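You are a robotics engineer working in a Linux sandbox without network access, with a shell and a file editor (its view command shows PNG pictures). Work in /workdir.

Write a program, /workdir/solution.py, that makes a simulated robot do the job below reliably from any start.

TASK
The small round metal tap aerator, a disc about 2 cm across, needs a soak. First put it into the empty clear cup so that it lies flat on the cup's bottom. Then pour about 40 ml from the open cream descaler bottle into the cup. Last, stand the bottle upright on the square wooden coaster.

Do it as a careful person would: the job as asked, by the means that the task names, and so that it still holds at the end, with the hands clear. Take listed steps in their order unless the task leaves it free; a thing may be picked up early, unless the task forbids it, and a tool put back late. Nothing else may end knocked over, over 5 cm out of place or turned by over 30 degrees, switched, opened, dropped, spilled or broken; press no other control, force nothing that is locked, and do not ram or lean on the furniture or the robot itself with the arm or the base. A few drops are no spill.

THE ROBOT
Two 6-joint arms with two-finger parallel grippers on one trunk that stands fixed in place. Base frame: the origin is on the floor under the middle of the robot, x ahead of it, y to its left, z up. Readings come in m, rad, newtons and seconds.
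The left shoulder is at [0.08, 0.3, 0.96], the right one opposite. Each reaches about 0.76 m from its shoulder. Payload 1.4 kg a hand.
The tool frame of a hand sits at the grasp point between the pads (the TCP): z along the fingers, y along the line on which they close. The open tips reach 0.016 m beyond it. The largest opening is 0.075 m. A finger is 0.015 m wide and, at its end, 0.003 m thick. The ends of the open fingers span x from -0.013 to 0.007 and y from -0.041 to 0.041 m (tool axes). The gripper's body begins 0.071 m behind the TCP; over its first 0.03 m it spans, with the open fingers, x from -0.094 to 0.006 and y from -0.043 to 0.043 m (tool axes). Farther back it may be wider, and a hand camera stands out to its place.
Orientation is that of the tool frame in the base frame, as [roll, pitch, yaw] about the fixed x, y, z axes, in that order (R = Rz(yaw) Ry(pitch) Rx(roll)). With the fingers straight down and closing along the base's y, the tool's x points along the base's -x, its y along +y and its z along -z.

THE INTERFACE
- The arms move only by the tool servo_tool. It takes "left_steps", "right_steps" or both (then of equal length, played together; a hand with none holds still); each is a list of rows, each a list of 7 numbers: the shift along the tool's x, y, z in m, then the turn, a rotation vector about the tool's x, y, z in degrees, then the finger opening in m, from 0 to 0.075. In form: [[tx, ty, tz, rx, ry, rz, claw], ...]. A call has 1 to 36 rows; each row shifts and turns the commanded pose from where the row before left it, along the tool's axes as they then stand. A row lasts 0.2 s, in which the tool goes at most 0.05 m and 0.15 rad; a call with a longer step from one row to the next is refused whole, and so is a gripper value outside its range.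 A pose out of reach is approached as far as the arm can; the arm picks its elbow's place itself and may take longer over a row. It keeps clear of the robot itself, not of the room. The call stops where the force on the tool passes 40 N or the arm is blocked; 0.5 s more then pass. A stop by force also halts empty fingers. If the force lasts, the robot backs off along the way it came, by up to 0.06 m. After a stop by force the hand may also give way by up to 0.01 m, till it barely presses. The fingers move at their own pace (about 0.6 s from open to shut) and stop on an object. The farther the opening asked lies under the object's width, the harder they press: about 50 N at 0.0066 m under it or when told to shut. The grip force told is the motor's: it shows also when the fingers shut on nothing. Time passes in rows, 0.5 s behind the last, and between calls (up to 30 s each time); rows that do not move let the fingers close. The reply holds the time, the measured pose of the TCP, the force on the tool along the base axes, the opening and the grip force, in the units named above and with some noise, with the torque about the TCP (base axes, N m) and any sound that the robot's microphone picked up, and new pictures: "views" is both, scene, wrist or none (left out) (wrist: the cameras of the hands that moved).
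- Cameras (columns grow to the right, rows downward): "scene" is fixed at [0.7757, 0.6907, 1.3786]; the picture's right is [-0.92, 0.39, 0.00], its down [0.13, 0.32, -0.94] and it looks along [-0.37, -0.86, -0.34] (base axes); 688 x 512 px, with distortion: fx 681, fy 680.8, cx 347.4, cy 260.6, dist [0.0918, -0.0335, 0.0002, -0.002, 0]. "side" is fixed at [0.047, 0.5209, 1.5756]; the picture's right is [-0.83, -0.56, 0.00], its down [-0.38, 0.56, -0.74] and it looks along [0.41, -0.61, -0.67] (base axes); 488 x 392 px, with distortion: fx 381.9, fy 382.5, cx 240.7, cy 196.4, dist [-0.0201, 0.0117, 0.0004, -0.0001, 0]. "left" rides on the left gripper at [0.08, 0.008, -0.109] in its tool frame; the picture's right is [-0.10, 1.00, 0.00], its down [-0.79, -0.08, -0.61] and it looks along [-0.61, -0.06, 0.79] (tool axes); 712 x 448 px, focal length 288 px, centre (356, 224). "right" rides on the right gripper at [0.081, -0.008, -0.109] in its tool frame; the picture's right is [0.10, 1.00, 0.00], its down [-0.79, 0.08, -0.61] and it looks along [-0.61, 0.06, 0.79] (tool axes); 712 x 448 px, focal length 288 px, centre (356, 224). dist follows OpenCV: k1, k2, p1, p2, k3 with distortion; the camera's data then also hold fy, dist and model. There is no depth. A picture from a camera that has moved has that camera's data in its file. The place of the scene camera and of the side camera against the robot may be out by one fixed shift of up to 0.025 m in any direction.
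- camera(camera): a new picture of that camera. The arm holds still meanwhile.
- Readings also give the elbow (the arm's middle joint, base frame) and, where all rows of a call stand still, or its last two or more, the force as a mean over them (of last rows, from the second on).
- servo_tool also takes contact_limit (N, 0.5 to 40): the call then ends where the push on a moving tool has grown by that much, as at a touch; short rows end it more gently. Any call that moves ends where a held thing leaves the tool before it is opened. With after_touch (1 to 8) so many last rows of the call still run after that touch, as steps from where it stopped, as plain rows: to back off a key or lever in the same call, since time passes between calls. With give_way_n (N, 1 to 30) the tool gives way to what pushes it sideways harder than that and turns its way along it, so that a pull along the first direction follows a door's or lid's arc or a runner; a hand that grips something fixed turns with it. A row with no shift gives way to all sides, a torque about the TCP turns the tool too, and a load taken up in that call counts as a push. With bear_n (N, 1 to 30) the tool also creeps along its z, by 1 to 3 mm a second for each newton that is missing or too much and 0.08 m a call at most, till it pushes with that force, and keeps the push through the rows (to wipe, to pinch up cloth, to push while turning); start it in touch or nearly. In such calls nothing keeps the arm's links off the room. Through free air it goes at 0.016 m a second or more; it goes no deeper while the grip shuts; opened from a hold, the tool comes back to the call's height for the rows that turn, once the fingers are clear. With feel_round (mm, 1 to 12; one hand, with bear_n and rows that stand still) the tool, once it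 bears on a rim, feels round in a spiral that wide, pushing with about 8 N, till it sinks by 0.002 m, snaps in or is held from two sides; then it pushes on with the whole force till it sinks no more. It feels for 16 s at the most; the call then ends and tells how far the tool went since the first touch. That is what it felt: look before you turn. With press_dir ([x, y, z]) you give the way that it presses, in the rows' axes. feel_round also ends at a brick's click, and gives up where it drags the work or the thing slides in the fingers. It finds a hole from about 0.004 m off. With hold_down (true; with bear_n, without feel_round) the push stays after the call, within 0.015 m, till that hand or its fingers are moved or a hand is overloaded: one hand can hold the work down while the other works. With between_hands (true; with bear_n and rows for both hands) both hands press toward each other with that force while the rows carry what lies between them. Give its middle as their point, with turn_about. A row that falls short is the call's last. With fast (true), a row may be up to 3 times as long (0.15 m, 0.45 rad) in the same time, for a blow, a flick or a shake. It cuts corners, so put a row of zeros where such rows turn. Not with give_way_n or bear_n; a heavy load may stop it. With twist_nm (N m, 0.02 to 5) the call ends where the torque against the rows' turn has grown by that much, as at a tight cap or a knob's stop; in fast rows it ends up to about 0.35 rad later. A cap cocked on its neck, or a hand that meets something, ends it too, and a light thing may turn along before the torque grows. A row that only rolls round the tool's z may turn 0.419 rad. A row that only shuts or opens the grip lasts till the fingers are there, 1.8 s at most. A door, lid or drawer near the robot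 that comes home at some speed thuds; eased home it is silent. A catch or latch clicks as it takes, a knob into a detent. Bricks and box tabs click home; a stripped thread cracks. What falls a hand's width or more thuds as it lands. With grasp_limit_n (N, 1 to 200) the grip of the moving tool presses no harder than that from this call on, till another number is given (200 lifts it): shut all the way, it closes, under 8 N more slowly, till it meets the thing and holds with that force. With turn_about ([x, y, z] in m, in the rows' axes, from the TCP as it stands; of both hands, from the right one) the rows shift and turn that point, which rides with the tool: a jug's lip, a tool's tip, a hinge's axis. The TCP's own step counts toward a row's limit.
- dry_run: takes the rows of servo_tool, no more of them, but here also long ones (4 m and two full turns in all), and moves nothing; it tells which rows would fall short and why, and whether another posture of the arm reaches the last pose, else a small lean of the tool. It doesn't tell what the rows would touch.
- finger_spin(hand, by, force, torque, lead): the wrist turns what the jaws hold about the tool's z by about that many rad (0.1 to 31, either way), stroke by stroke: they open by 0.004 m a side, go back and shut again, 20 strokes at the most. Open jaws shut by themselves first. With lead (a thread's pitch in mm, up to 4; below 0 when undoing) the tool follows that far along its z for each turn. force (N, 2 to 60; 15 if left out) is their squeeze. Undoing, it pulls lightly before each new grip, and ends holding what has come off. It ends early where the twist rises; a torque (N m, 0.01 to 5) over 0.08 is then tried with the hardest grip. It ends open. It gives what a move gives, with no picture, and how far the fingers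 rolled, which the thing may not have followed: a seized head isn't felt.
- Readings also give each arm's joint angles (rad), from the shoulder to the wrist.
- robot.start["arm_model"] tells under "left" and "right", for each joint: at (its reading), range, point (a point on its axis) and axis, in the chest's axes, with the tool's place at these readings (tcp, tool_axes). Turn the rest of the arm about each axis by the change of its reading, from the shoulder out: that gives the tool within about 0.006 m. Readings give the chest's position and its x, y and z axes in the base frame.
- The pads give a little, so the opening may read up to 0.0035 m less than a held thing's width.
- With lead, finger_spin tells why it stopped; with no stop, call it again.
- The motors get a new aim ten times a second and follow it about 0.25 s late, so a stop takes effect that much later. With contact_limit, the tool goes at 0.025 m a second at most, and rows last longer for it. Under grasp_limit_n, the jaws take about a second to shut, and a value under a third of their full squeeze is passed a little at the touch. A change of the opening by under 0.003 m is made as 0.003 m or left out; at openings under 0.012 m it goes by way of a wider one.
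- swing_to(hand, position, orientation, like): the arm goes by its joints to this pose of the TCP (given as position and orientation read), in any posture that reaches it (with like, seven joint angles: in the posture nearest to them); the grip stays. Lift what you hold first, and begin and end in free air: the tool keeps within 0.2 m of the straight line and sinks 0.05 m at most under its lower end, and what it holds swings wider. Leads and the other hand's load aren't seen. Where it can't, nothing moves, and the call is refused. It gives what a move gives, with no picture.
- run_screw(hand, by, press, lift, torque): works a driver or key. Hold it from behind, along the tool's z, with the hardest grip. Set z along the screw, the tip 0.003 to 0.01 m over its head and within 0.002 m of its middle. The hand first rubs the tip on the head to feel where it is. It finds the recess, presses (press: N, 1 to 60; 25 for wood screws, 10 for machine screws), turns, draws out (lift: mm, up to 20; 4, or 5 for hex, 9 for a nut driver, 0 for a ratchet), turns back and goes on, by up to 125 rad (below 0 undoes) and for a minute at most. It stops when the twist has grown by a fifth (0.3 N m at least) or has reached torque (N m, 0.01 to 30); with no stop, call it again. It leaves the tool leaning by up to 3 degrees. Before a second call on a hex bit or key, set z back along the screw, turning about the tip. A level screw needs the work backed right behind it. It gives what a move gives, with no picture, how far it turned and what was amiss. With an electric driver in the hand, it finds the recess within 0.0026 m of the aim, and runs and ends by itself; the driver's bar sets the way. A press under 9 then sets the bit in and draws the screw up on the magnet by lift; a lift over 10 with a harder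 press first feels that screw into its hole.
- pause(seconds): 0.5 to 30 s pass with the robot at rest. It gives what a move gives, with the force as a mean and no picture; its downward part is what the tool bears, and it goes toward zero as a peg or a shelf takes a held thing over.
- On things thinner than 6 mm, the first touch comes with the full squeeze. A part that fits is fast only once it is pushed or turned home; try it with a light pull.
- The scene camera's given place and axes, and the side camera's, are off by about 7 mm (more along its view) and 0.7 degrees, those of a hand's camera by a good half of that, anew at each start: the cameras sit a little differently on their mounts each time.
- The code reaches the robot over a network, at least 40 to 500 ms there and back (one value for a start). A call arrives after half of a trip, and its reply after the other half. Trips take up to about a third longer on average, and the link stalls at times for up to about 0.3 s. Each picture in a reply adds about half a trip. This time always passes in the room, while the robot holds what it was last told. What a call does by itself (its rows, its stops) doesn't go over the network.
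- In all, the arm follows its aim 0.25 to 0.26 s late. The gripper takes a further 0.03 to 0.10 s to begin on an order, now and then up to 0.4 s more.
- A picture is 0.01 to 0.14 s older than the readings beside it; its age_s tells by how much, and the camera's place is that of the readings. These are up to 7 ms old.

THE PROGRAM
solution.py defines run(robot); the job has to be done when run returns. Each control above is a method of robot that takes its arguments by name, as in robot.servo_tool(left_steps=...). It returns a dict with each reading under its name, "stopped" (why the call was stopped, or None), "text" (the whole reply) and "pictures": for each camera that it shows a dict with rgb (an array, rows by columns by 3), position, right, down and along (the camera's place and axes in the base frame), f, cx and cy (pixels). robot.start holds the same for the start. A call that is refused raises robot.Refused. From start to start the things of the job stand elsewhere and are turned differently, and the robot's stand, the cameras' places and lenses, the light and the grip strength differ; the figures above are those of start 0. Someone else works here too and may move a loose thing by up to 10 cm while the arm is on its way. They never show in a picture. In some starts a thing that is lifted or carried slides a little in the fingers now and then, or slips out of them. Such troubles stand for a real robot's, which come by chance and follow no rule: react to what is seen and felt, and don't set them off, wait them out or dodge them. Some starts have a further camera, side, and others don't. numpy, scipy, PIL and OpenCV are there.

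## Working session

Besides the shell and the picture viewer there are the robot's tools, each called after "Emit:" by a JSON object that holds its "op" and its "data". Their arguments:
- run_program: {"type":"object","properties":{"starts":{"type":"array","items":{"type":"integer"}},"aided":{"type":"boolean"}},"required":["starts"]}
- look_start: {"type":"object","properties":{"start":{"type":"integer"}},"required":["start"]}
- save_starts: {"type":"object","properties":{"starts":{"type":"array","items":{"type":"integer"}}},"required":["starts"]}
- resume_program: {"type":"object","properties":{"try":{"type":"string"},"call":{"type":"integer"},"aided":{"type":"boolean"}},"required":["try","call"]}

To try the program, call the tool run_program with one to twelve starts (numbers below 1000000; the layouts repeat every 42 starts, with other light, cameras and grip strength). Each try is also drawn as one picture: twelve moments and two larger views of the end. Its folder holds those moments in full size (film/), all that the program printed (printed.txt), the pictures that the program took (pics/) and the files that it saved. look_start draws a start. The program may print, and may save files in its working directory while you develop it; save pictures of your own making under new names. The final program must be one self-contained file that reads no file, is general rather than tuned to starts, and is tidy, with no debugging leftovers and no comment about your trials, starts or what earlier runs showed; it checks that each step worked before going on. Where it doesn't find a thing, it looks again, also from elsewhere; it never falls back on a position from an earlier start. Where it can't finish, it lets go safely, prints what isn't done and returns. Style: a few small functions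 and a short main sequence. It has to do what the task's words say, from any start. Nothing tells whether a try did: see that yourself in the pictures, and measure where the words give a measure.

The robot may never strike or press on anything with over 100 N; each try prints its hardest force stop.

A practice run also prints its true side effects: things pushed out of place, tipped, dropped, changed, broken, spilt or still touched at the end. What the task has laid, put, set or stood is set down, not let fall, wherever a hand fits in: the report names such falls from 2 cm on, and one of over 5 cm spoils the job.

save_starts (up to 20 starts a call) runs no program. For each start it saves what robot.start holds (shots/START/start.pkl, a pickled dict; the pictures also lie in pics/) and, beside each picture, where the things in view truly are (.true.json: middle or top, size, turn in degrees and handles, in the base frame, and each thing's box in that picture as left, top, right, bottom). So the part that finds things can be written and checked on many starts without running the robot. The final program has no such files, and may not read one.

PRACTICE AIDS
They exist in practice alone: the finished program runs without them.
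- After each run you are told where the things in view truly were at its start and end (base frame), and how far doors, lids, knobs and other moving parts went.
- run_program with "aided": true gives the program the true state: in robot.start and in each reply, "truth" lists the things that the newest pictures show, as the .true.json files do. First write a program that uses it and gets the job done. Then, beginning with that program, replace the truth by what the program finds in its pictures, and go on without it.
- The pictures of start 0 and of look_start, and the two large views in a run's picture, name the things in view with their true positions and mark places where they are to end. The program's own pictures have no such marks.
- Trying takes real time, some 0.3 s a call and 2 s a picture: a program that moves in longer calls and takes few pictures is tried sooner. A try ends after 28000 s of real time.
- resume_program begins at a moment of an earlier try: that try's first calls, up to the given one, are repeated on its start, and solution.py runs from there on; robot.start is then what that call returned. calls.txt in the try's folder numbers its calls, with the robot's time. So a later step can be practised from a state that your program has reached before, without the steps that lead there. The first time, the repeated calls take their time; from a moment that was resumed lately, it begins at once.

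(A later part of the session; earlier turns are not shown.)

```bash
cd /workdir; cat src/b_plan.py
```

```text
# ---------------------------------------------------------------- planning

# The room that each thing takes, as posts (radius, bottom, top) over its foot.
# 'home' is where the cup has to return to, and 'edge' is a point of the bench's front edge.
ROOM = {'aerator': [(0.011, 0, 0.012)], 'cup': [(0.03, 0, 0.06)], 'bottle': [(0.03, 0, 0.105), (0.019, 0, 0.13)],
        'coaster': [(0.055, 0, 0.012)], 'cap': [(0.021, 0, 0.02)], 'home': [(0.04, 0, 0)], 'edge': [],
        'pad': [(0.033, 0, 0.012), (0.019, 0, 0.055)], 'pad end': [(0.033, 0, 0.012), (0.019, 0, 0.055)],
        'sprayer': [(0.062, 0, 0.17), (0.035, 0, 0.26), (0.11, 0.19, 0.21)]}
# Ways to hold a thing: tilts of the fingers, and for each the TCP's height over the foot and distance short of the axis.
Hold = namedtuple('Hold', 'tilts height short opening squeeze widths')
PINCH = Hold(np.arange(20, 56, 2.5), 0.019, np.linspace(0.002, 0.007, 15), 0.045, 20, (0.009, 0.025))
IN_CUP = Hold(np.arange(20, 33, 2.5), 0.052, 0, 0.03, 0, None)
NECK = Hold(np.arange(60, 97, 4), 0.122, 0.003, 0.065, 40, (0.032, 0.042))
BODY = Hold(np.arange(62, 79, 4), [0.06, 0.061, 0.067, 0.075, 0.084], 0.002, OPEN, 40, (0.053, 0.064))
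RIM = Hold(np.arange(42, 71, 4), [0.046] * 5 + [0.05, 0.056, 0.059], [0.002] * 7 + [0.008], OPEN, 10, (0.05, 0.062))
RELAY = {'aerator': PINCH, 'bottle': NECK, 'cup': RIM}
YAWS = rad(np.arange(-60, 61, 7.5))
Plan = namedtuple('Plan', 'risk side take put')
Pour = namedtuple('Pour', 'risk yaw swing poses')


def distance(a, b):
    return np.linalg.norm((a - b)[..., :2], axis=-1)


def obstacles(places, *without):
    trunk, without = [0, 0, 0.1, 0, 1.0], without + ('home',) * ('cup' in without)
    return np.array([trunk] + [[*p[:2], r, p[2] + low, p[2] + high] for name, p in places.items()
                               if name not in without for r, low, high in ROOM[name]])


def as_posts(centres, radii):
    z = centres[..., 2]
    return np.stack([centres[..., 0], centres[..., 1], radii + 0 * z, z - radii, z + radii], -1).reshape(-1, 5)


def backed_off(T, far=0.07):
    return moved(T, -far * T[..., :3, 2])


def load_balls(name, grip):
    heights = {'aerator': [0.006], 'cup': [0.03], 'bottle': [0.025, 0.06, 0.1]}[name]
    return [[*(grip @ [0, 0, z, 1])[:3], ROOM[name][0][0]] for z in heights]


def blindness(T, target, posts, parts=(0.15, 0.9)):
    """How near the posts come to (these parts of) the lines of sight from hands at T to the target; 1 is a touch."""
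    eye, part = carried(T, HAND[:1, :3]), np.linspace(*parts, 8)
    return 1 - gap(eye + part[:, None] * (target - eye), 0.012 * part, posts) / 0.02


def holds(side, foot, hold, posts, toward=None):
    """Tool poses, by tilt and yaw, to hold a thing that stands at foot, and the risks of going there."""
    yaws = bearing(side, foot if toward is None else toward) + YAWS
    height, short = (np.reshape(value, (-1, 1, 1)) for value in (hold.height, hold.short))
    T = pose(foot + height * UP - short * heading(yaws), aim(yaws, rad(hold.tilts)[:, None]))
    way = np.stack([backed_off(T, far) for far in (0, 0.035, 0.07)])
    risks = np.maximum(risk(way, side, posts, hold.opening), 0.8 * blindness(way, foot + 0.008 * UP, posts))
    return T, risks.max(0) + 0.1 * YAWS ** 2


def by_tilt(T, risks):
    """The best of these poses for each tilt, and their risks."""
    return T[np.arange(len(T)), risks.argmin(1)], risks.min(1)


def pour_poses(cup, grip, yaw, swing, tips):
    """Tool poses that tip the bottle, held at grip in tool axes, toward yaw + swing with its lip over the cup."""
    way = heading(yaw + swing)
    tipped = about(np.cross(UP, way), rad(tips))
    height = np.interp(tips, [0, 30, 55, 65, 75, 85], [0.17, 0.14, 0.106, 0.098, 0.092, 0.09]) + 0.014 * (abs(swing) - 0.9)
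    short = np.interp(tips, [0, 30, 55, 72], [0.075, 0.045, 0.012, 0.004])
    lip = cup + height[..., None] * UP - short[..., None] * way
    foot = lip - (tipped @ (0.017 * way + 0.13 * UP)[..., None])[..., 0]
    return pose(foot, tipped @ about(UP, yaw)) @ np.linalg.inv(grip)


def grip_on(thing, T):
    """The pose of a round thing in the axes of the tool at T, spun so that its x points away from the hand."""
    grip = np.linalg.inv(T) @ thing
    return grip @ pose(0 * UP, about(UP, np.arctan2(grip[2, 1], grip[2, 0])))


def pours(places, side, grip):
    """Ways to tip the held bottle, best first; the more it tips forward, the farther the stream is from the fingers."""
    cup = places['cup']
    yaw, swing = np.array(list(product(bearing(side, cup) + YAWS, rad([-70, -60, -50, 50, 60, 70])))).T
    T = pour_poses(cup, grip, yaw, swing, np.array([0, 30, 55, 75, 95.0])[:, None])
    risks = risk(T, side, obstacles(places, 'cup', 'bottle', 'aerator'), 0.06, load_balls('bottle', grip)).max(0)
    risks += 0.4 * (abs(swing) - rad(50)) + 0.02 * abs(yaw - bearing(side, cup))
    return [Pour(risks[i], yaw[i], swing[i], T[2:, i]) for i in risks.argsort()]


def plan_carry(places, name, hold, goal, *without):
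    """The best hand and pose to take a thing and stand it at goal; the cup is not to be turned on the way."""
    plans, toward = [], (places[name] + goal) / 2 if name == 'cup' else None
    for side in (1, -1):
        T, taking = holds(side, places[name], hold, obstacles(places, name), toward)
        putting = holds(side, goal, hold, obstacles(places, name, *without), toward)[1]
        take, risks = by_tilt(T, (taking ** 4 + (putting if name == 'cup' else putting.min(1)[:, None]) ** 4) ** 0.25)
        best = (risks + 0.002 * hold.tilts).argmin()
        plans.append(Plan(risks[best], side, take[best], None))
    return min(plans, key=lambda plan: plan.risk)


def plan_setting(places, side, name, grip, goal, *without):
    """The best pose to stand a held thing at goal."""
    spins = YAWS / 10 if name == 'cup' else bearing(side, goal) + YAWS
    T = pose(goal, about(UP, spins)) @ np.linalg.inv(grip)
    way = np.stack([T, moved(T, 0.03 * UP), backed_off(T)])
    risks = risk(way, side, obstacles(places, name, *without)).max(0) + 0.1 * YAWS ** 2
    return Plan(risks.min(), side, None, T[risks.argmin()])


def plan_insertion(places):
    """The best hand and poses to take the aerator, if it is on the bench, and to reach steeply into the cup."""
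    plans = []
    for side in (1, -1):
        put, putting = by_tilt(*holds(side, places['cup'], IN_CUP, obstacles(places, 'aerator', 'cup')))
        take, taking = [None], np.zeros((1, 1))
        if 'aerator' in places:
            take, taking = by_tilt(*holds(side, places['aerator'], PINCH, obstacles(places, 'aerator')))
            slant = abs(IN_CUP.tilts - PINCH.tilts[:, None] - 2.5)  # the hand sags a little more in the air
            taking = taking[:, None] ** 3 + (slant / 14) ** 3
        risks = (taking + putting ** 3) ** (1 / 3)
        i, j = np.unravel_index((risks + 0.015 * IN_CUP.tilts).argmin(), risks.shape)
        plans.append(Plan(risks[i, j], side, take[i], put[j]))
    return min(plans, key=lambda plan: plan.risk)


def plan_pouring(places, watched=False):
    """The best hand and pose to take the bottle for the pour, and if it can, to stand it on the coaster."""
    plans, places = [], {**places, 'cup': return_spot(places) if cup_is_away(places) else places['cup']}
    for side in (1, -1):
        take, taking = by_tilt(*holds(side, places['bottle'], BODY, obstacles(places, 'bottle')))
        putting = holds(side, places['coaster'] + 0.012 * UP, BODY, obstacles(places, 'bottle', 'coaster'))[1].min(1)
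        for i in np.flatnonzero(taking < 1.2):
            grip, watching = grip_on(pose(places['bottle'], np.eye(3)), take[i]), 0
            pour = pours(places, side, grip)[0]
            if watched:
                pour, watch = plan_watched_pour({k: p for k, p in places.items() if k != 'bottle'}, side, grip)
                watching = 0.8 * watch.risk ** 2
            cubes = taking[i] ** 3 + (1.2 * pour.risk) ** 3 + min(putting[i], 0.7) ** 3
            plans.append(Plan((cubes + watching + 0.05 * (i - 1.5) ** 2) ** (1 / 3), side, take[i], None))
    return min(plans, key=lambda plan: plan.risk, default=Plan(3, 0, None, None))


def plan_standing(places):
    return plan_carry(places, 'bottle', BODY, places['coaster'] + 0.012 * UP, 'coaster')


def return_spot(places):
    """The cup's own place, or one a little nearer if that is far for both arms."""
    home = places.get('home', places['cup'])
    nearest = min((shoulder(1), shoulder(-1)), key=lambda p: distance(p, home))
    far = distance(home, nearest)
    spots = home - np.outer([0, 0.5, 1], (home - nearest) * [1, 1, 0] / far * np.clip(far - 0.7, 0.02, 0.032))
    room = gap(spots[:, None], np.array([0.03]), obstacles(places, 'cup'))
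    return spots[(room.clip(max=0.02) - distance(spots, nearest).clip(0.64) / 2).argmax()]


def cup_is_away(places):
    cup = places['cup']
    return distance(cup, places.get('home', cup)) > 0.032 and distance(cup, return_spot(places)) > 0.01


def plan_return(places):
    return plan_carry(places, 'cup', RIM, return_spot(places))


def free_spots(places, name):
    """Places on the bare bench among and before the known things, well clear of each and of the edge."""
    hull = cv2.convexHull(np.float32([[x, p[1]] for p in places.values() for x in (p[0], 0)]))
    rows = np.arange(max(places['edge'][0] + 0.055, 0.36), 0.8, 0.03)
    spots = np.array([[x, y, BENCH] for x, y in product(rows, np.arange(-0.36, 0.36, 0.03))
                      if cv2.pointPolygonTest(hull, (x, y), True) > 0])
    return spots[gap(spots[:, None], np.array([ROOM[name][0][0]]), obstacles(places, name)) > 0.03]


def plan_relay(places, names, stages):
    """The move of one of the named things to a free spot that most eases the stages, or None if none is worth it."""
    def trouble(layout):
        return sum(np.log1p(stage(layout).risk ** 3) for stage in stages)

    best, least = None, trouble(places) - 0.1
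    for name in set(names) & set(places):
        for spot in free_spots(places, name):
            plan, layout = plan_carry(places, name, RELAY[name], spot), {**places, name: spot}
            cost = plan.risk ** 3 / 4 + distance(spot, places[name]) / 3
            if name == 'cup':
                layout.setdefault('home', places['cup'])
            if plan.risk < 1.1 and cost < least:
                cost += trouble(layout)
                if cost < least:
                    best, least = (name, spot, plan), cost
    return best


def plan_watch(places, side, name, other, load=()):
    """A pose, clear of the other arm, from which this hand's camera sees a thing past its shut fingers and load."""
    tilt, lift, askance = (37, 0.07, 0.55) if load else (48, 0.03, 0.45)
    way, aside, far = np.array(list(product(bearing(side, places[name]) + np.arange(-1.2, 1.3, 0.15),
                                            [-askance, askance], [0.2, 0.24, 0.28, 0.33, 0.4]))).T
    eye = places[name] - far[:, None] * heading(way) + (lift + 0.33 * far[:, None]) * UP
    R = aim(way + aside, rad(tilt))
    T = pose(eye - R @ HAND[0, :3], R)
    things, middle = obstacles(places, name), places[name] + 0.4 * ROOM[name][0][2] * UP
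    risks = np.max([risk(T, side, obstacles(places), 0, load), 1.5 - gap(*bulk(T, side, 0), other) / 0.06,
                    blindness(T, middle, np.vstack([other, things]), (0.2, 0.85)),
                    0.55 * blindness(T, middle, things, (1.1, 1.4)).clip(max=1)], 0)
    risks = risks ** 2 + 2.5 * abs(far - 0.2 - 0.04 * bool(load))
    return Plan(risks.min(), side, None, T[risks.argmin()])


def plan_watched_pour(places, side, grip):
    """The pour and the other hand's place to watch it from that go best together."""
    load = load_balls('bottle', grip)
    ways = pours(places, side, grip)
    pairs = [(pour, plan_watch(places, -side, 'cup', as_posts(*bulk(pour.poses, side, 0.06, load))))
             for pour in ways[:1] + [pour for pour in ways[1:40] if pour.risk < 0.9]]
    return min(pairs, key=lambda pair: pair[0].risk ** 2 + pair[0].risk / 3 + pair[1].risk)


def plan_way(start, goal, side, posts, opening, load):
    """Poses to pass from start to goal: each end is raised and drawn back as far as is best."""
    def detours(T):
        back = -heading(bearing(side, T[:3, 3]))
        return [moved(T, up * UP + far * back) for up, far in product([0, 0.04, 0.09, 0.15], [0, 0.06, 0.14])]

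    def cost(A, B):
        risks = risk(between(A, B, 12), side, posts, opening, load)
        return (risks ** 4).mean() + risks.max() ** 4 + np.linalg.norm((B - A)[:3, 3])

    outs = [(cost(start, A), A) for A in detours(start)]
    ins = [(cost(goal, B), B) for B in detours(goal)]
    _, A, B = min(((a + b + cost(A, B), A, B) for (a, A), (b, B) in product(outs, ins)), key=lambda way: way[0])
    return [A, B, goal]
```

```bash
cd /workdir; cat src/c_vis.py src/d_arm.py
```

```text
# ---------------------------------------------------------------- seeing

# Round things by their profile (radius, height).
PROFILES = {'aerator': [(0.0107, 0), (0.0107, 0.012)], 'cup': [(0.0233, 0.002), (0.0285, 0.06)],
            'bottle': [(0.026, 0), (0.03, 0.006), (0.03, 0.09), (0.018, 0.115), (0.018, 0.13)],
            'below bottle': [(0.03, -0.02), (0.03, 0)], 'mouth': [(0.018, 0), (0.018, 0.012)],
            'cap': [(0.02, 0), (0.02, 0.02)], 'sprayer': [(0.056, 0), (0.062, 0.01), (0.062, 0.13), (0.03, 0.17)]}
# The outline of a finger as its hand's camera sees it, in tool axes, with y counted from the pad.
FINGER_EDGE = np.array([[-43.5, 0, -40], [-3.5, 0, 15], [6.5, 1, 15.5], [6.5, 6.8, -11], [6.5, 21.5, -50]]) / 1000


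class View:
    """A picture together with its camera."""

    def __init__(self, picture):
        self.axes = np.array([picture[key] for key in ('right', 'down', 'along')])
        self.eye = np.array(picture['position'])
        self.focal = np.array([picture['f'], picture.get('fy', picture['f'])])
        self.centre = np.array([picture['cx'], picture['cy']]) - 0.5
        self.lens = picture.get('dist', np.zeros(4))[:4]
        self.light = np.log(picture['rgb'].astype(np.float32) + 20)
        self.free = np.ones(self.light.shape[:2], np.float32)
        self.cache = {}

    def project(self, points):
        local = (points - self.eye) @ self.axes.T
        x, y = np.moveaxis(local[..., :2] / local[..., 2:].clip(1e-3), -1, 0)
        if np.any(self.lens):
            k1, k2, p1, p2 = self.lens
            r = np.minimum(x * x + y * y, 1)
            k = 1 + k1 * r + k2 * r * r
            x, y = x * k + 2 * p1 * x * y + p2 * (r + 2 * x * x), y * k + p1 * (r + 2 * y * y) + 2 * p2 * x * y
        return (np.stack([x, y], -1) * self.focal + self.centre).clip(-9000, 9000).astype(np.float32)

    def hide(self, pixels):
        """Leave out the part of the picture that these pixels span."""
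        hull = cv2.convexHull(pixels.astype(np.int32))
        cv2.fillPoly(self.free, [hull], 0)
        cv2.polylines(self.free, [hull], True, 0, 5)

    def slopes(self, blur):
        """The gradients of brightness and of greyness, which tells most things from the orange wood."""
        if blur not in self.cache:
            tones = np.dstack([self.light.mean(2), 2 * (self.light[..., 2] - self.light[..., 0])])
            self.cache[blur] = np.dstack([ndimage.gaussian_filter(tones, (blur, blur, 0), order) * blur * 40
                                          for order in ((0, 1, 0), (1, 0, 0))])
        return self.cache[blur]

    def edges(self, pixels, blur):
        """For each piece of some polylines: the gradients across and along it, and whether it is in sight."""
        step, middle = np.diff(pixels, axis=1), (pixels[:, 1:] + pixels[:, :-1]) / 2
        length = np.linalg.norm(step, axis=-1, keepdims=True)
        x, y = np.split(step / (length + 1e-6), 2, -1)
        dx, dy = np.split(sample(self.slopes(blur), middle), 2, -1)
        return dx * y - dy * x, dx * x + dy * y, sample(self.free, middle) * np.minimum(length[..., 0], 1)


def sample(image, pixels):
    return np.concatenate([cv2.remap(image, part, None, cv2.INTER_LINEAR)
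                           for part in np.array_split(pixels, len(pixels) // 30000 + 1)])


def subdivide(line, pieces):
    line = np.asarray(line)
    along = np.r_[0, np.linalg.norm(np.diff(line, axis=0), axis=1).cumsum()]
    return np.stack([np.interp(np.linspace(0, along[-1], pieces + 1), along, values) for values in line.T], -1)


def outline(name, eye):
    """A thing's outline in its own axes, seen from eye: side, foot, side, and the edge of its top."""
    if name == 'coaster':
        rim = subdivide([[1, 1, 1], [-1, 1, 1], [-1, -1, 1], [1, -1, 1], [1, 1, 1]], 40)
        facing = (eye[:, None] * rim * (abs(rim) > 0.999))[..., :2].max(-1) > 0.045
        return np.concatenate([rim - UP * facing[..., None], rim + 0 * eye[:, None]], 1) * [0.045, 0.045, 0.012]
    profile = np.array(PROFILES[name])
    r, z = subdivide(profile, int(np.clip(profile[-1, 1] * 200, 4, 20))).T
    far = np.hypot(eye[:, :1], eye[:, 1:2])
    edge = np.arccos(np.clip((r + np.gradient(r, z) * (eye[:, 2:] - z)) / far, -1, 1))
    arc = np.linspace(-1, 1, 13)[1:]
    back = np.where((eye[:, 2:] > z[-1]) | (name == 'cup'), np.pi + (np.pi - edge[:, -1:]) * arc, -edge[:, -1:] * arc)
    angle = np.hstack([-edge[:, ::-1], edge[:, :1] * arc, edge[:, 1:], back, edge[:, -1:] * arc])
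    r, z = (np.r_[v[::-1], [v[0]] * 12, v[1:], [v[-1]] * 24] for v in (r, z))
    return r[:, None] * heading(angle + np.arctan2(eye[:, 1:2], eye[:, :1])) + z[:, None] * UP


def drawn(view, name, T, pieces=None):
    """The pixels of a thing's outline for each of these poses."""
    line = outline(name, ((view.eye - T[:, None, :3, 3]) @ T[:, :3, :3])[:, 0])
    if pieces:
        line = line[:, np.linspace(0, line.shape[1] - 1, pieces + 1).round().astype(int)]
    return view.project(carried(T, line))


def strength(across, along, seen):
    """How well edges in the picture follow some polylines."""
    each = np.log1p((across ** 2).sum(-1)) - np.log1p((along ** 2).sum(-1))
    return (each * seen).sum(1) / (seen.sum(1) + 0.15 * seen.shape[1])


def climb(score, start, steps, rounds=7):
    """Search on ever finer grids about start, along the given steps, for the best score."""
    grid = np.array(list(product(*[[0, -1, 1] if len(steps) > 3 else [0, -1, 1, -2, 2]] * len(steps)))) @ steps
    for scale in 0.7 ** np.arange(rounds):
        tries = start + scale * grid
        scores = score(tries)
        start = tries[scores.argmax()]
    return start, scores.max()


def camera_offset(shots):
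    """How far a hand's camera sits from where it is said to, in its own axes, by the look of the open fingers."""
    def score(offsets, blur):
        total = 0
        for (view, T), flip in product(shots, (1, -1)):
            edge = carried(T, (subdivide(FINGER_EDGE, 60) + [0, OPEN / 2, 0]) * [1, flip, 1])
            across, along, _ = view.edges(view.project(edge - (offsets @ view.axes)[:, None]), blur)
            total += strength(across, along, np.ones(across.shape[:2]))
        return total / len(shots) / 2

    grid = np.array(list(product(*[np.arange(-0.011, 0.012, 0.001)] * 2, np.arange(-0.012, 0.013, 0.002))))
    return climb(lambda offsets: score(offsets, 1), grid[score(grid, 2).argmax()], 0.0005 * np.eye(3))


def likeness(view, name, T, blur):
    """How well the picture shows a thing at each of these poses."""
    across, along, seen = view.edges(drawn(view, name, T), blur)
    if name != 'bottle':
        return strength(across, along, seen)
    # The label's dark band has edges like the foot, but the foot is greyer than what is below and the sides end there.
    across[:, 20:32] *= across[:, 20:32, 1:] > 0
    below = drawn(view, 'below bottle', T)
    return strength(across, along, seen) - sum(strength(*view.edges(side, blur)).clip(0) / 4
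                                               for side in (below[:, :5], below[:, 16:21]))


def fit(view, name, guess, reach):
    """The pose at which a close view shows the thing, within about reach along guess's axes, and how clearly."""
    radius, height = np.max(PROFILES.get(name, [(0.055, 0.012)]), 0)
    middle = guess[:3, 3] + height / 2 * guess[:3, 2]

    def poses(changes):
        R = guess[:3, :3] @ turn(changes[..., 3:] * [1, 1, 0]) @ about(UP, changes[..., 5])
        return pose(middle + changes[..., :3] - height / 2 * R[..., 2], R)

    def doubt(changes):
        return ((changes[:, :3] @ guess[:3, :3] / reach) ** 2).sum(1) / 2 + 4 * (changes[:, 3:5] ** 2).sum(1)

    def score(changes, blur=1):
        return likeness(view, name, poses(changes), blur) - doubt(changes)

    ray = middle - view.eye
    depth, across = np.linalg.norm(ray), np.cross(ray, guess[:3, 2])
    shifts = np.array([3, 3, 1.5 * depth / radius]) * depth / view.focal[0]
    steps = np.diag([0, 0, 0, 0.12, 0.12, 0.16])
    steps[:3, :3] = [shift * v / np.linalg.norm(v) for shift, v in zip(shifts, (across, np.cross(across, ray), ray))]
    spans, spin = [np.arange(-n, n + 1) for n in np.max(reach) // shifts + 1], [5] * (name == 'coaster')
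    tries = np.array(list(product(*spans, [0], [0], range(10 if spin else 1)))) @ steps
    tries = tries[doubt(tries) < 0.8]
    starts = tries[score(tries, 2).argsort()[-6:]]
    best = max((climb(score, start, steps[[0, 1, 2] + spin] / 3, 4) for start in starts), key=lambda found: found[1])
    change, clearness = climb(score, best[0], steps[[0, 1, 2, 3, 4] + spin] / 3, 9)
    return poses(change), clearness + doubt(change[None])[0]


def aerator_in(view, cup):
    """The aerator's pose in the cup, lying or on its edge, whichever the view shows more clearly, and how clearly."""
    middle, toward = (cup @ [0, 0, CUP_FLOOR + 0.0107, 1])[:3], np.arctan2(*(view.eye - cup[:3, 3])[1::-1])
    fits = [fit(view, 'aerator', cup @ pose(CUP_FLOOR * UP, np.eye(3)), (0.02, 0.02, 0.005))]
    for yaw in toward + rad(np.arange(-75, 76, 30)):
        guess = pose(middle - 0.006 * heading(yaw), cup[:3, :3] @ aim(yaw, np.pi / 2))
        fits.append(fit(view, 'aerator', guess, (0.005, 0.018, 0.018)))
    return max(fits, key=lambda found: found[1] - (distance((found[0] @ [0, 0, 0.006, 1])[:3], middle) > 0.019))


class Gauge:
    """Follows the rising level in the cup from a camera at rest: the surface is a greenish ellipse with a dark edge."""

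    def __init__(self, view, cup, level):
        self.heights = np.arange(level, 0.045, 0.0005)
        eye = (view.eye - cup[:3, 3]) @ cup[:3, :3]
        arc = np.arctan2(eye[1], eye[0]) + np.linspace(-1.25, 1.25, 40)
        z = self.heights[:, None, None]
        ring, outward = inner_radius(z) * heading(np.r_[arc, arc + np.pi]) + z * UP, np.repeat([-UP, UP], 40, 0)
        self.rings = [carried(cup, ring + offset * outward) for offset in (-0.002, -0.001, 0, 0.002, 0.003)]
        self.earlier = [self.contrasts(view)]
        self.belief = 100 * (level - self.heights)

    def contrasts(self, view):
        """Along the surface's edge, for each level: how much greener it is within, how dark the edge is, the light."""
        light = cv2.GaussianBlur(view.light, (0, 0), 0.6)
        rings = np.array([sample(light, view.project(ring)) for ring in self.rings])
        green, bright = rings[..., 1] - rings[..., 0], rings.mean(-1)
        return np.array([25 * (green[1] + green[2] - green[3] - green[4]),
                         5 * (bright[0] - 2 * bright[2] + bright[3]), bright.min(0)])

    def level(self, view):
        """The likeliest level, given this picture and that the level only rises, a little at a time."""
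        contrasts = self.contrasts(view)
        change = contrasts - self.earlier[0]
        green, dark = np.tanh(change[:2]) * (abs(change[2]) < 0.5)  # a hand in the way changes the light much more
        evidence = 0.2 * green[:, :40].mean(1) + 0.8 * green[:, 40:].mean(1) + 0.4 * dark.mean(1)
        evidence[:8] = np.r_[0.28, evidence[1:8].clip(max=0.32)]  # a wet floor looks much like a low level
        rise = self.heights[:, None] - self.heights
        self.belief = evidence + (0.6 * self.belief - (rise / np.where(rise > 0, 0.016, 0.003)) ** 2).max(1)
        if self.belief.argmax() == 0:
            self.earlier = self.earlier[-2:] + [contrasts]
        return self.heights[self.belief.argmax()]


def inner_radius(height):
    return 0.0235 + height / 12


def millilitres(level):
    return max(level - CUP_FLOOR, 0) * np.pi * inner_radius((level + CUP_FLOOR) / 2) ** 2 * 1e6


# ---------------------------------------------------------------- one arm

DROOP = 0.006  # the hands hang about this much lower than they are read


class Arm:
    """Moves a hand by poses, and looks through its camera."""

    def __init__(self, robot, side):
        self.robot, self.side, self.name = robot, side, 'left' if side > 0 else 'right'
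        self.read(robot.start)
        self.command, self.bias, self.opening = self.pose, np.zeros(3), OPEN
        self.camera_offset = np.zeros(3)
        self.holding = self.grip = None
        self.droop = DROOP  # as last seen at a grip

    def read(self, reply):
        self.pose = pose(reply[self.name + '_position'],
                         Rotation.from_euler('xyz', reply[self.name + '_orientation']).as_matrix())
        self.width, self.clock = reply[self.name + '_gripper_width'], reply['t']

    def load(self):
        return load_balls(self.holding, self.grip) if self.holding else []

    def within_reach(self, T, span=0.5152):
        return moved(T, -1.1 * max(posture(T, self.side)[1] - span, 0) * heading(bearing(self.side, T[:3, 3])))

    def stations(self, goal, step, swing):
        """Poses on the straight way to goal, the closer together the straighter the elbow is."""
        way = between(self.command, goal, 400)
        change = np.linalg.inv(self.command) @ way[0]
        least = max(np.linalg.norm(change[:3, 3]) / step, np.linalg.norm(rotation_vector(change[:3, :3])) / swing)
        rows = (10 * abs(np.gradient(np.log(posture(way, self.side)[0][:, 2])))).clip(least + 1e-6).cumsum()
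        return way[np.searchsorted(rows, np.linspace(0, rows[-1], int(rows[-1]) + 2)[1:])]

    def follow(self, poses, step=0.03, swing=0.12, still=0, tries=5, **options):
        """Send the hand through these poses in straight lines; near full stretch it lags, and is given time."""
        rows, ends = [], []
        for goal in poses:
            for T in self.stations(self.within_reach(moved(goal, self.bias)), step, swing):
                change, self.command = np.linalg.inv(self.command) @ T, T
                rows.append([*change[:3, 3].tolist(), *np.degrees(rotation_vector(change[:3, :3])).tolist(), self.opening])
                still = max(still, 4 * int(posture(T, self.side)[1] > 0.485))
            ends.append(len(rows))
        rows += [[0] * 6 + [self.opening]] * still
        for first in range(0, len(rows), 36):
            reply = self.robot.servo_tool(**{self.name + '_steps': rows[first:first + 36]}, **options)
            self.read(reply)
            short = re.search(r'out of reach.*?row (\d+)', reply['text'])
            missed = np.linalg.norm((self.command - self.pose)[:3, 3])
            if reply['stopped'] or short:
                self.command = self.pose
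            if self.holding and (self.width < 0.007 or 'left the tool' in str(reply['stopped'])):
                self.holding = None
                raise Setback(f'something slipped out of the {self.name} hand')
            if reply['stopped'] or short and missed > 0.045 and not tries:
                raise Setback(f"the {self.name} hand was held up: {reply['stopped'] or 'out of reach'}")
            if short:  # a row that falls short ends the call
                rest = [goal for goal, end in zip(poses, ends) if end > first + int(short[1]) and missed > 0.045]
                return self.follow(rest, step, swing, tries=tries - 1)

    def settle(self, T, tolerance=0.0025, step=0.02):
        """Go to a pose, and make up for the soft joints until it is read there."""
        self.follow([T], step)
        for _ in range(4):
            error = (T - self.pose)[:3, 3]
            if np.linalg.norm(error * [1, 1, 0.7]) < tolerance:
                break
            self.bias = (self.bias + 0.8 * error).clip(-0.035, 0.035)
            self.follow([T])

    def travel(self, goal, posts):
        """Go to a pose by a way that keeps clear of the posts."""
        self.bias = UP * (self.bias[2] if self.holding == 'bottle' else DROOP)
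        pace = (0.015, 0.06) if self.holding else ()
        self.follow(plan_way(self.pose, goal, self.side, posts, self.width, self.load()), *pace)

    def swing_to(self, T):
        self.read(self.robot.swing_to(hand=self.name, position=T[:3, 3].tolist(),
                                      orientation=Rotation.from_matrix(T[:3, :3]).as_euler('xyz').tolist()))
        self.command, self.bias = T, np.zeros(3)

    def set_fingers(self, opening, **options):
        self.opening = opening
        self.follow([], still=5, **options)

    def touch_down(self, T):
        """Sink from above the pose T until the hand or its load rests on something."""
        goal, stalled = moved(T, 0.012 * UP), 0
        self.follow([goal], 0.01)
        while stalled < 3 + max((self.pose - T)[2, 3] - 0.008, 0) / 0.005:
            height, goal = self.pose[2, 3], moved(goal, -0.003 * UP)
            if height < T[2, 3] - 0.025:
                raise Setback('there is nothing to stand on')
            self.bias[:2] += 0.5 * (T - self.pose)[:2, 3] * (stalled == 0)
            self.follow([goal], still=1)
            stalled = stalled + 1 if height - self.pose[2, 3] < 0.0008 else 0
        self.bias[2] -= (self.pose - goal)[2, 3]

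    def look(self, past_load=False):
        """A picture from the hand's camera, with the fingers left out, and the bottle too if asked."""
        view = View(self.robot.camera(camera=self.name)['pictures'][self.name])
        view.eye = view.eye + self.camera_offset @ view.axes
        finger = np.vstack([FINGER_EDGE, [[0.0065, 0.025, -0.07], [-0.09, 0, -0.06]]]) + [0, self.width / 2, 0]
        for corners in (finger, finger * [1, -1, 1], list(product([0.008, -0.09], [-0.05, 0.05], [-0.062, -0.1]))):
            view.hide(view.project(carried(self.pose, np.array(corners))))
        if past_load and self.holding:
            view.hide(drawn(view, self.holding, (self.pose @ self.grip)[None])[0])
        return view
```

```bash
cd /workdir; cat src/e_find.py; cat src/z_dbg.py
```

```text
# ---------------------------------------------------------------- finding things on the bench

CELL = 0.005
GRID = np.stack(np.meshgrid(np.arange(0.33, 0.9, CELL), np.arange(-0.66, 0.44, CELL), [BENCH], indexing='ij'), -1)[:, :, 0]
SPINS = {'coaster': rad(np.arange(0, 90, 11.25)), 'pad': rad(np.arange(0, 180, 15))}
SQUARE = subdivide([[1, 1, 1], [-1, 1, 1], [-1, -1, 1], [1, -1, 1], [1, 1, 1]], 24) * [0.045, 0.045, 0.012]
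TONES = np.float32([[1, 1, 1], [-8, 0, 8], [-8, -5, 8], [8, -13, 5]])  # bright, grey, grey for its brightness, red
# How much each cue speaks for a thing.
LOOKS = {'aerator': [-14, 8, 3, 3, 1, 2, 2, -2, 7, 2, 3, -9, -6, 5],
         'cup': [-9, 11, 7, -3, 0, 4, 1, -11, -1, 7, -6, -2, 0, 1],
         'bottle': [-23, 14, 9, 0, 2, 1, -3, 3, -1, 2, 1, 2, 1, 10],
         'coaster': [-23, 6, 1, 2, -4, 4, 4, -3, 4, -4, -5, 2, 5, 5, 9, 10],
         'sprayer': [-23, 17, 2, 10, 3, 7, 2, -7, -1, -1, 6, 7, 3, -6],
         'cap': [-14, 5, 8, 2, -3, 5, 6, 3, -4, 2, 1, -1, -4, 2]}
SURE = 7.5  # the votes that a thing needs
CLEAR = {'aerator': 1.3, 'cup': 0.7, 'bottle': 0.9, 'coaster': 0.5}


def tones(view):
    """The picture in tones, and how much each pixel looks like the bench's wood."""
    image, bench = cv2.GaussianBlur(view.light, (0, 0), 0.8) @ TONES.T, view.project(GRID[16:90:2, 54:194:2])
    wood = np.median(sample(image, bench)[sample(view.free, bench) > 0.9], 0)
    return image, np.exp(-(((image - wood) / np.float32([2, 2, 1.5, 0.5])) ** 2).sum(-1) / 2)


def dark_line(view, T, start, end, flanks):
    """For each pose, how clearly a dark line runs from start to end between lighter flanks, on any side of a square."""
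    lines = np.linspace(start, end, 6) + np.array([*flanks, *np.outer([-0.2, 0, 0.2], np.subtract(*flanks))])[:, None]
    points = carried(pose(0 * UP, about(UP, rad([0, 90, 180, 270]))), lines.reshape(-1, 3)).reshape(-1, 3)
    light = sample(view.light[..., 1], view.project(carried(T, points))).reshape(-1, 4, 5, 6)
    return np.tanh((light[:, :, :2].min(2) - light[:, :, 2:].min(2)) / 0.2).mean(2).max(1)


def cues(view, name, spin):
    """Cells where a thing might stand, with cues: edges, contrast, and how plain and wooden it is in and about it."""
    T = pose(GRID.reshape(-1, 3), about(UP, spin))
    pixels = view.project(carried(T, SQUARE)) if name == 'coaster' else drawn(view, name, T, 24)
    across, along, seen = view.edges(pixels, 1.3 if view.focal[0] < 450 else 2.2)
    edge = np.tanh((np.log1p((across ** 2).sum(-1)) - np.log1p((along ** 2).sum(-1))) / 1.5) * seen
    cells = np.flatnonzero(edge.mean(1) >= min(edge.mean(1).max(), 0.2))
    edge, pixels, T, (image, wood) = edge[cells], pixels[cells], T[cells], tones(view)
    rings = [pixels + part * (pixels - pixels.mean(1, keepdims=True)) for part in (-0.4, 0.4)]
    inner, outer = (sample(image, ring) for ring in rings)
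    contrast = np.tanh(inner - outer) * (sample(view.free, rings[0]) * sample(view.free, rings[1]))[..., None]
    columns = [np.ones(len(T)), edge.mean(1), edge.reshape(-1, 4, 6).mean(2).min(1), contrast.mean(1),
               abs(contrast[..., :3]).mean(1), *(np.tanh(ring.std(1).mean(1)) for ring in (inner, outer)),
               *(sample(wood, ring).mean(1) for ring in rings)]
    if name == 'coaster':  # it has a dark split and dark sides
        columns += [dark_line(view, T, [0.012, 0, 0.012], [0.04, 0, 0.012], [[0, 0.007, 0], [0, -0.007, 0]]),
                    dark_line(view, T, [0.045, -0.04, 0.006], [0.045, 0.04, 0.006], [[-0.01, 0, 0.006], [0.01, 0, -0.006]])]
    return cells, np.column_stack(columns)


def evidence(view, name, spin):
    """For each cell of the bench, how much this view speaks for the thing standing there."""
    if name == 'pad':  # a red oblong
        red = ((view.light @ np.float32([1, -2, 1]) - 0.15) / 0.25).clip(0, 1) * view.free
        size = (abs((GRID[:29, :29] - GRID[14, 14]) @ about(UP, spin))[..., :2] - [0.04, 0.025]).max(-1)
        kernel = sum(sign * part / part.sum() for sign, part in ((1, size < 0), (-1, abs(size - 0.015) < 0.01)))
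        return 8 * cv2.filter2D(sample(red, view.project(GRID + 0.015 * UP)), -1, kernel).clip(0)
    cells, found = cues(view, name, spin)
    scores = np.zeros(GRID.shape[:2], np.float32)
    scores.flat[cells] = (found @ LOOKS[name] + 4).clip(0, 8)
    return scores


def votes(view, name):
    """A view's evidence for each spin and cell, spread because the view may be a few centimetres out."""
    slack = -(np.arange(-14, 15) * CELL / 0.018) ** 2 / 2
    scores = np.array([evidence(view, name, spin) for spin in SPINS.get(name, [0])])
    return ndimage.grey_dilation(ndimage.grey_dilation(scores, structure=slack[None, :, None]), structure=slack[None, None])


def front_edge(views, limit):
    """How far ahead, short of limit, the bench's light top begins."""
    x, slant = np.array(list(product(np.arange(0.26, limit, 0.002), np.arange(-0.08, 0.09, 0.01)))).T
    y, found = np.linspace(-0.3, 0.3, 61), []
    lines = np.stack(np.broadcast_arrays(x[:, None] + slant[:, None] * y, y, BENCH), -1)
    for view in views:
        near, far = (view.project(lines + [shift, 0, 0]) for shift in (-0.006, 0.006))
        step = sample(view.light[..., 1], far) - sample(view.light[..., 1], near)
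        found.append(x[(np.tanh(step / 0.4) * sample(view.free, near) * sample(view.free, far)).mean(1).argmax()])
    return np.median(found)


def find_things(views, names, sure=SURE):
    """The feet of those of the named things that the views agree on; the clearest take their places first."""
    for view, name in product(views, names):
        if name not in view.cache:
            view.cache[name] = votes(view, name)
    totals, places = {name: sum(view.cache[name] for view in views) for name in names}, {}
    while totals and max(total.max() for total in totals.values()) > sure:
        name = max(totals, key=lambda name: totals[name].max())
        spin, row, column = np.unravel_index(totals[name].argmax(), totals.pop(name).shape)
        places[name] = foot = GRID[row, column]
        if name == 'pad':
            places['pad'], places['pad end'] = (foot + end * heading(SPINS[name][spin]) for end in (-0.018, 0.018))
        for other, total in totals.items():
            if {name, other} not in ({'aerator', 'cup'}, {'bottle', 'coaster'}):
                total[:, distance(GRID, foot) < ROOM[name][0][0] + ROOM[other][0][0] - 0.02] = 0
    return places


# ================= development only: logging =================
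import pickle, traceback
np.set_printoptions(suppress=True, precision=4, linewidth=200)
KEY={'aerator':'tap aerator','cup':'dosing cup','bottle':'descaler bottle','coaster':'split wooden coaster','pad':'paint pad','sprayer':'pressure sprayer','cap':'descaler cap'}
LOG=[];TRUTH={};STATE={'n':0,'t':0};_OUT=open('out.txt','w')
def say(*a): _OUT.write('%3d %5.1f '%(STATE['n'],STATE['t'])+' '.join(map(str,a))+'\n');_OUT.flush()
def mm(v): return (np.asarray(v)*1e3).round(1)
class Spy:
    def __init__(s,r): s.r=r;s.start=r.start;s.Refused=r.Refused;s.note(r.start)
    def note(s,r):
        STATE['t']=r.get('t',STATE['t'])
        for t in r.get('truth',[]):
            for k,n in KEY.items():
                if t['name']==n:
                    if k in TRUTH and 'JOB' in globals() and k not in [a.holding for a in JOB.arms.values()] and np.linalg.norm(np.subtract(t['centre'],TRUTH[k]['centre']))>.004: say('MOVED',k,TRUTH[k]['centre'],t['centre'],t.get('tilt'))
                    TRUTH[k]=t
        for l in r.get('text','').split('\n'):
            if any(w in l for w in('sound','reach','stopped','heard')): say('TEXT',l[:120],r.get('left_contact_force'),r.get('right_contact_force'))
    def __getattr__(s,name):
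        def call(**k):
            STATE['n']+=1;r=getattr(s.r,name)(**k);s.note(r);return r
        return call
def tfoot(k):
    t=TRUTH.get(k);return None if t is None else np.r_[t['centre'][:2],t['foot_top_z'][0]]
_vi=View.__init__
def vi(s,p):
    _vi(s,p);s.pic=p;s.truth=dict(TRUTH);s.n=STATE['n']
View.__init__=vi
def pack(v): return dict(pic=v.pic,eye=v.eye,free=cv2.imencode('.png',(v.free*255).astype(np.uint8))[1],truth=v.truth,n=v.n)
_fit=fit
def fit(view,name,guess,reach):
    T,c=_fit(view,name,guess,reach);LOG.append(dict(kind='fit',view=pack(view),name=name,guess=guess,reach=reach,T=T,c=c,arms={s:a.pose for s,a in JOB.arms.items()}))
    f=tfoot(name);say('fit#%d'%(len(LOG)-1),name,'%.2f'%c,'moved',mm((T-guess)[:3,3]),'lean',np.degrees(T[:2,2]).round(1),'' if f is None else 'vs truth %s tilt %s'%(mm(T[:3,3]-f),TRUTH[name]['tilt']))
    return T,c
_level=Gauge.level
def level(s,view):
    l=_level(s,view);LOG.append(dict(kind='level',view=pack(view),level=l));b=TRUTH.get('bottle',{})
    say('level#%d %.1f mm %.1f ml'%(len(LOG)-1,l*1e3,millilitres(l)),b.get('tilt'),b.get('centre'),['%.2f'%np.degrees(np.arccos((T@a.grip)[2,2])) for a in JOB.arms.values() if a.holding for T in(a.command,a.pose)]);return l
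Gauge.level=level
def wrap(obj,name,fmt):
    f=getattr(obj,name) if obj else globals()[name]
    def g(*a,**k):
        n=STATE['n'];r=f(*a,**k);say(name,'(%d calls)'%(STATE['n']-n),fmt(r,*a,**k));return r
    setattr(obj,name,g) if obj else globals().__setitem__(name,g)
def yt(T): return None if T is None else '%s %d/%d'%(T[:3,3].round(3),np.degrees(np.arctan2(T[1,2],T[0,2])),np.degrees(np.arccos(-T[2,2])))
wrap(Arm,'settle',lambda r,s,T,*a:'%s err %s bias %s'%(s.name,mm((s.pose-T)[:3,3]),mm(s.bias)))
wrap(Arm,'touch_down',lambda r,s,T:'%s err %s bias %s'%(s.name,mm((s.pose-T)[:3,3]),mm(s.bias)))
wrap(Arm,'travel',lambda r,s,T,p:'%s to %s err %s'%(s.name,yt(T),mm((s.pose-T)[:3,3])))
wrap(Arm,'set_fingers',lambda r,s,o,**k:'%s %.3f -> %.4f'%(s.name,o,s.width))
wrap(None,'prepare',lambda p,*a:'risk %.2f side %d take %s put %s'%(p.risk,p.side,yt(p.take),yt(p.put)))
wrap(None,'stands_on_coaster',lambda r,*a:(r,[TRUTH.get(k,{}).get('centre') for k in('bottle','coaster')]))
wrap(None,'front_edge',lambda r,*a:round(r,3))
wrap(None,'lip_error',lambda r,*a:mm(r))
wrap(None,'aerator_in',lambda r,*a:'%.2f upright %.2f true tilt %s'%(r[1],r[0][2,2],TRUTH.get('aerator',{}).get('tilt')))
wrap(None,'let_go',lambda r,a,*b:{k:(t['centre'],t['tilt'],t['yaw']) for k,t in TRUTH.items() if k in('aerator','cup','bottle')})
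wrap(None,'plan_relay',lambda r,*a:r and (r[0],r[1],r[2].risk,r[2].side))
wrap(None,'plan_watched_pour',lambda r,*a:'%.2f yaw %d swing %d watch %.2f %s'%(r[0].risk,np.degrees(r[0].yaw),np.degrees(r[0].swing),r[1].risk,yt(r[1].put)))
wrap(None,'take',lambda r,j,n,h,p:'%s grip %s'%(n,mm(j.arms[p.side].grip[:3,3])))
wrap(None,'check_grip',lambda r,a:'grip %s %s'%(mm(a.grip[:3,3]),np.degrees(np.arctan2(a.grip[1:3,2],-a.grip[0,2])).round(1)))
wrap(None,'camera_offset',lambda r,*a:(mm(r[0]),round(r[1],2)))
_find=globals().get('find_things')
def find_things(views,names,*a):
    if not names: return {}
    kind='survey' if 'cap' in names or a else 'glance'
    LOG.append(dict(kind=kind,views=[pack(v) for v in views],truth=dict(TRUTH)))
    P=_find(views,names,*a);LOG[-1]['places']=dict(P);say(kind+'#%d'%(len(LOG)-1),{k:tuple(map(float,(p[:2].round(3) if k not in TRUTH else mm((p-tfoot(k))[:2])))) for k,p in P.items()},'missing',set(names)-set(P));return P
_ji=Job.__init__
def ji(s,r):
    global JOB;_ji(s,r);JOB=s
Job.__init__=ji
_pr=print
def print(*a): say('PRINT',*a);_pr(*a)
_run=run
def run(robot):
    try: _run(Spy(robot))
    except Exception: say(traceback.format_exc());_pr(traceback.format_exc().split('\n')[-2])
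    finally: pickle.dump(LOG,open('log.pkl','wb'))
```

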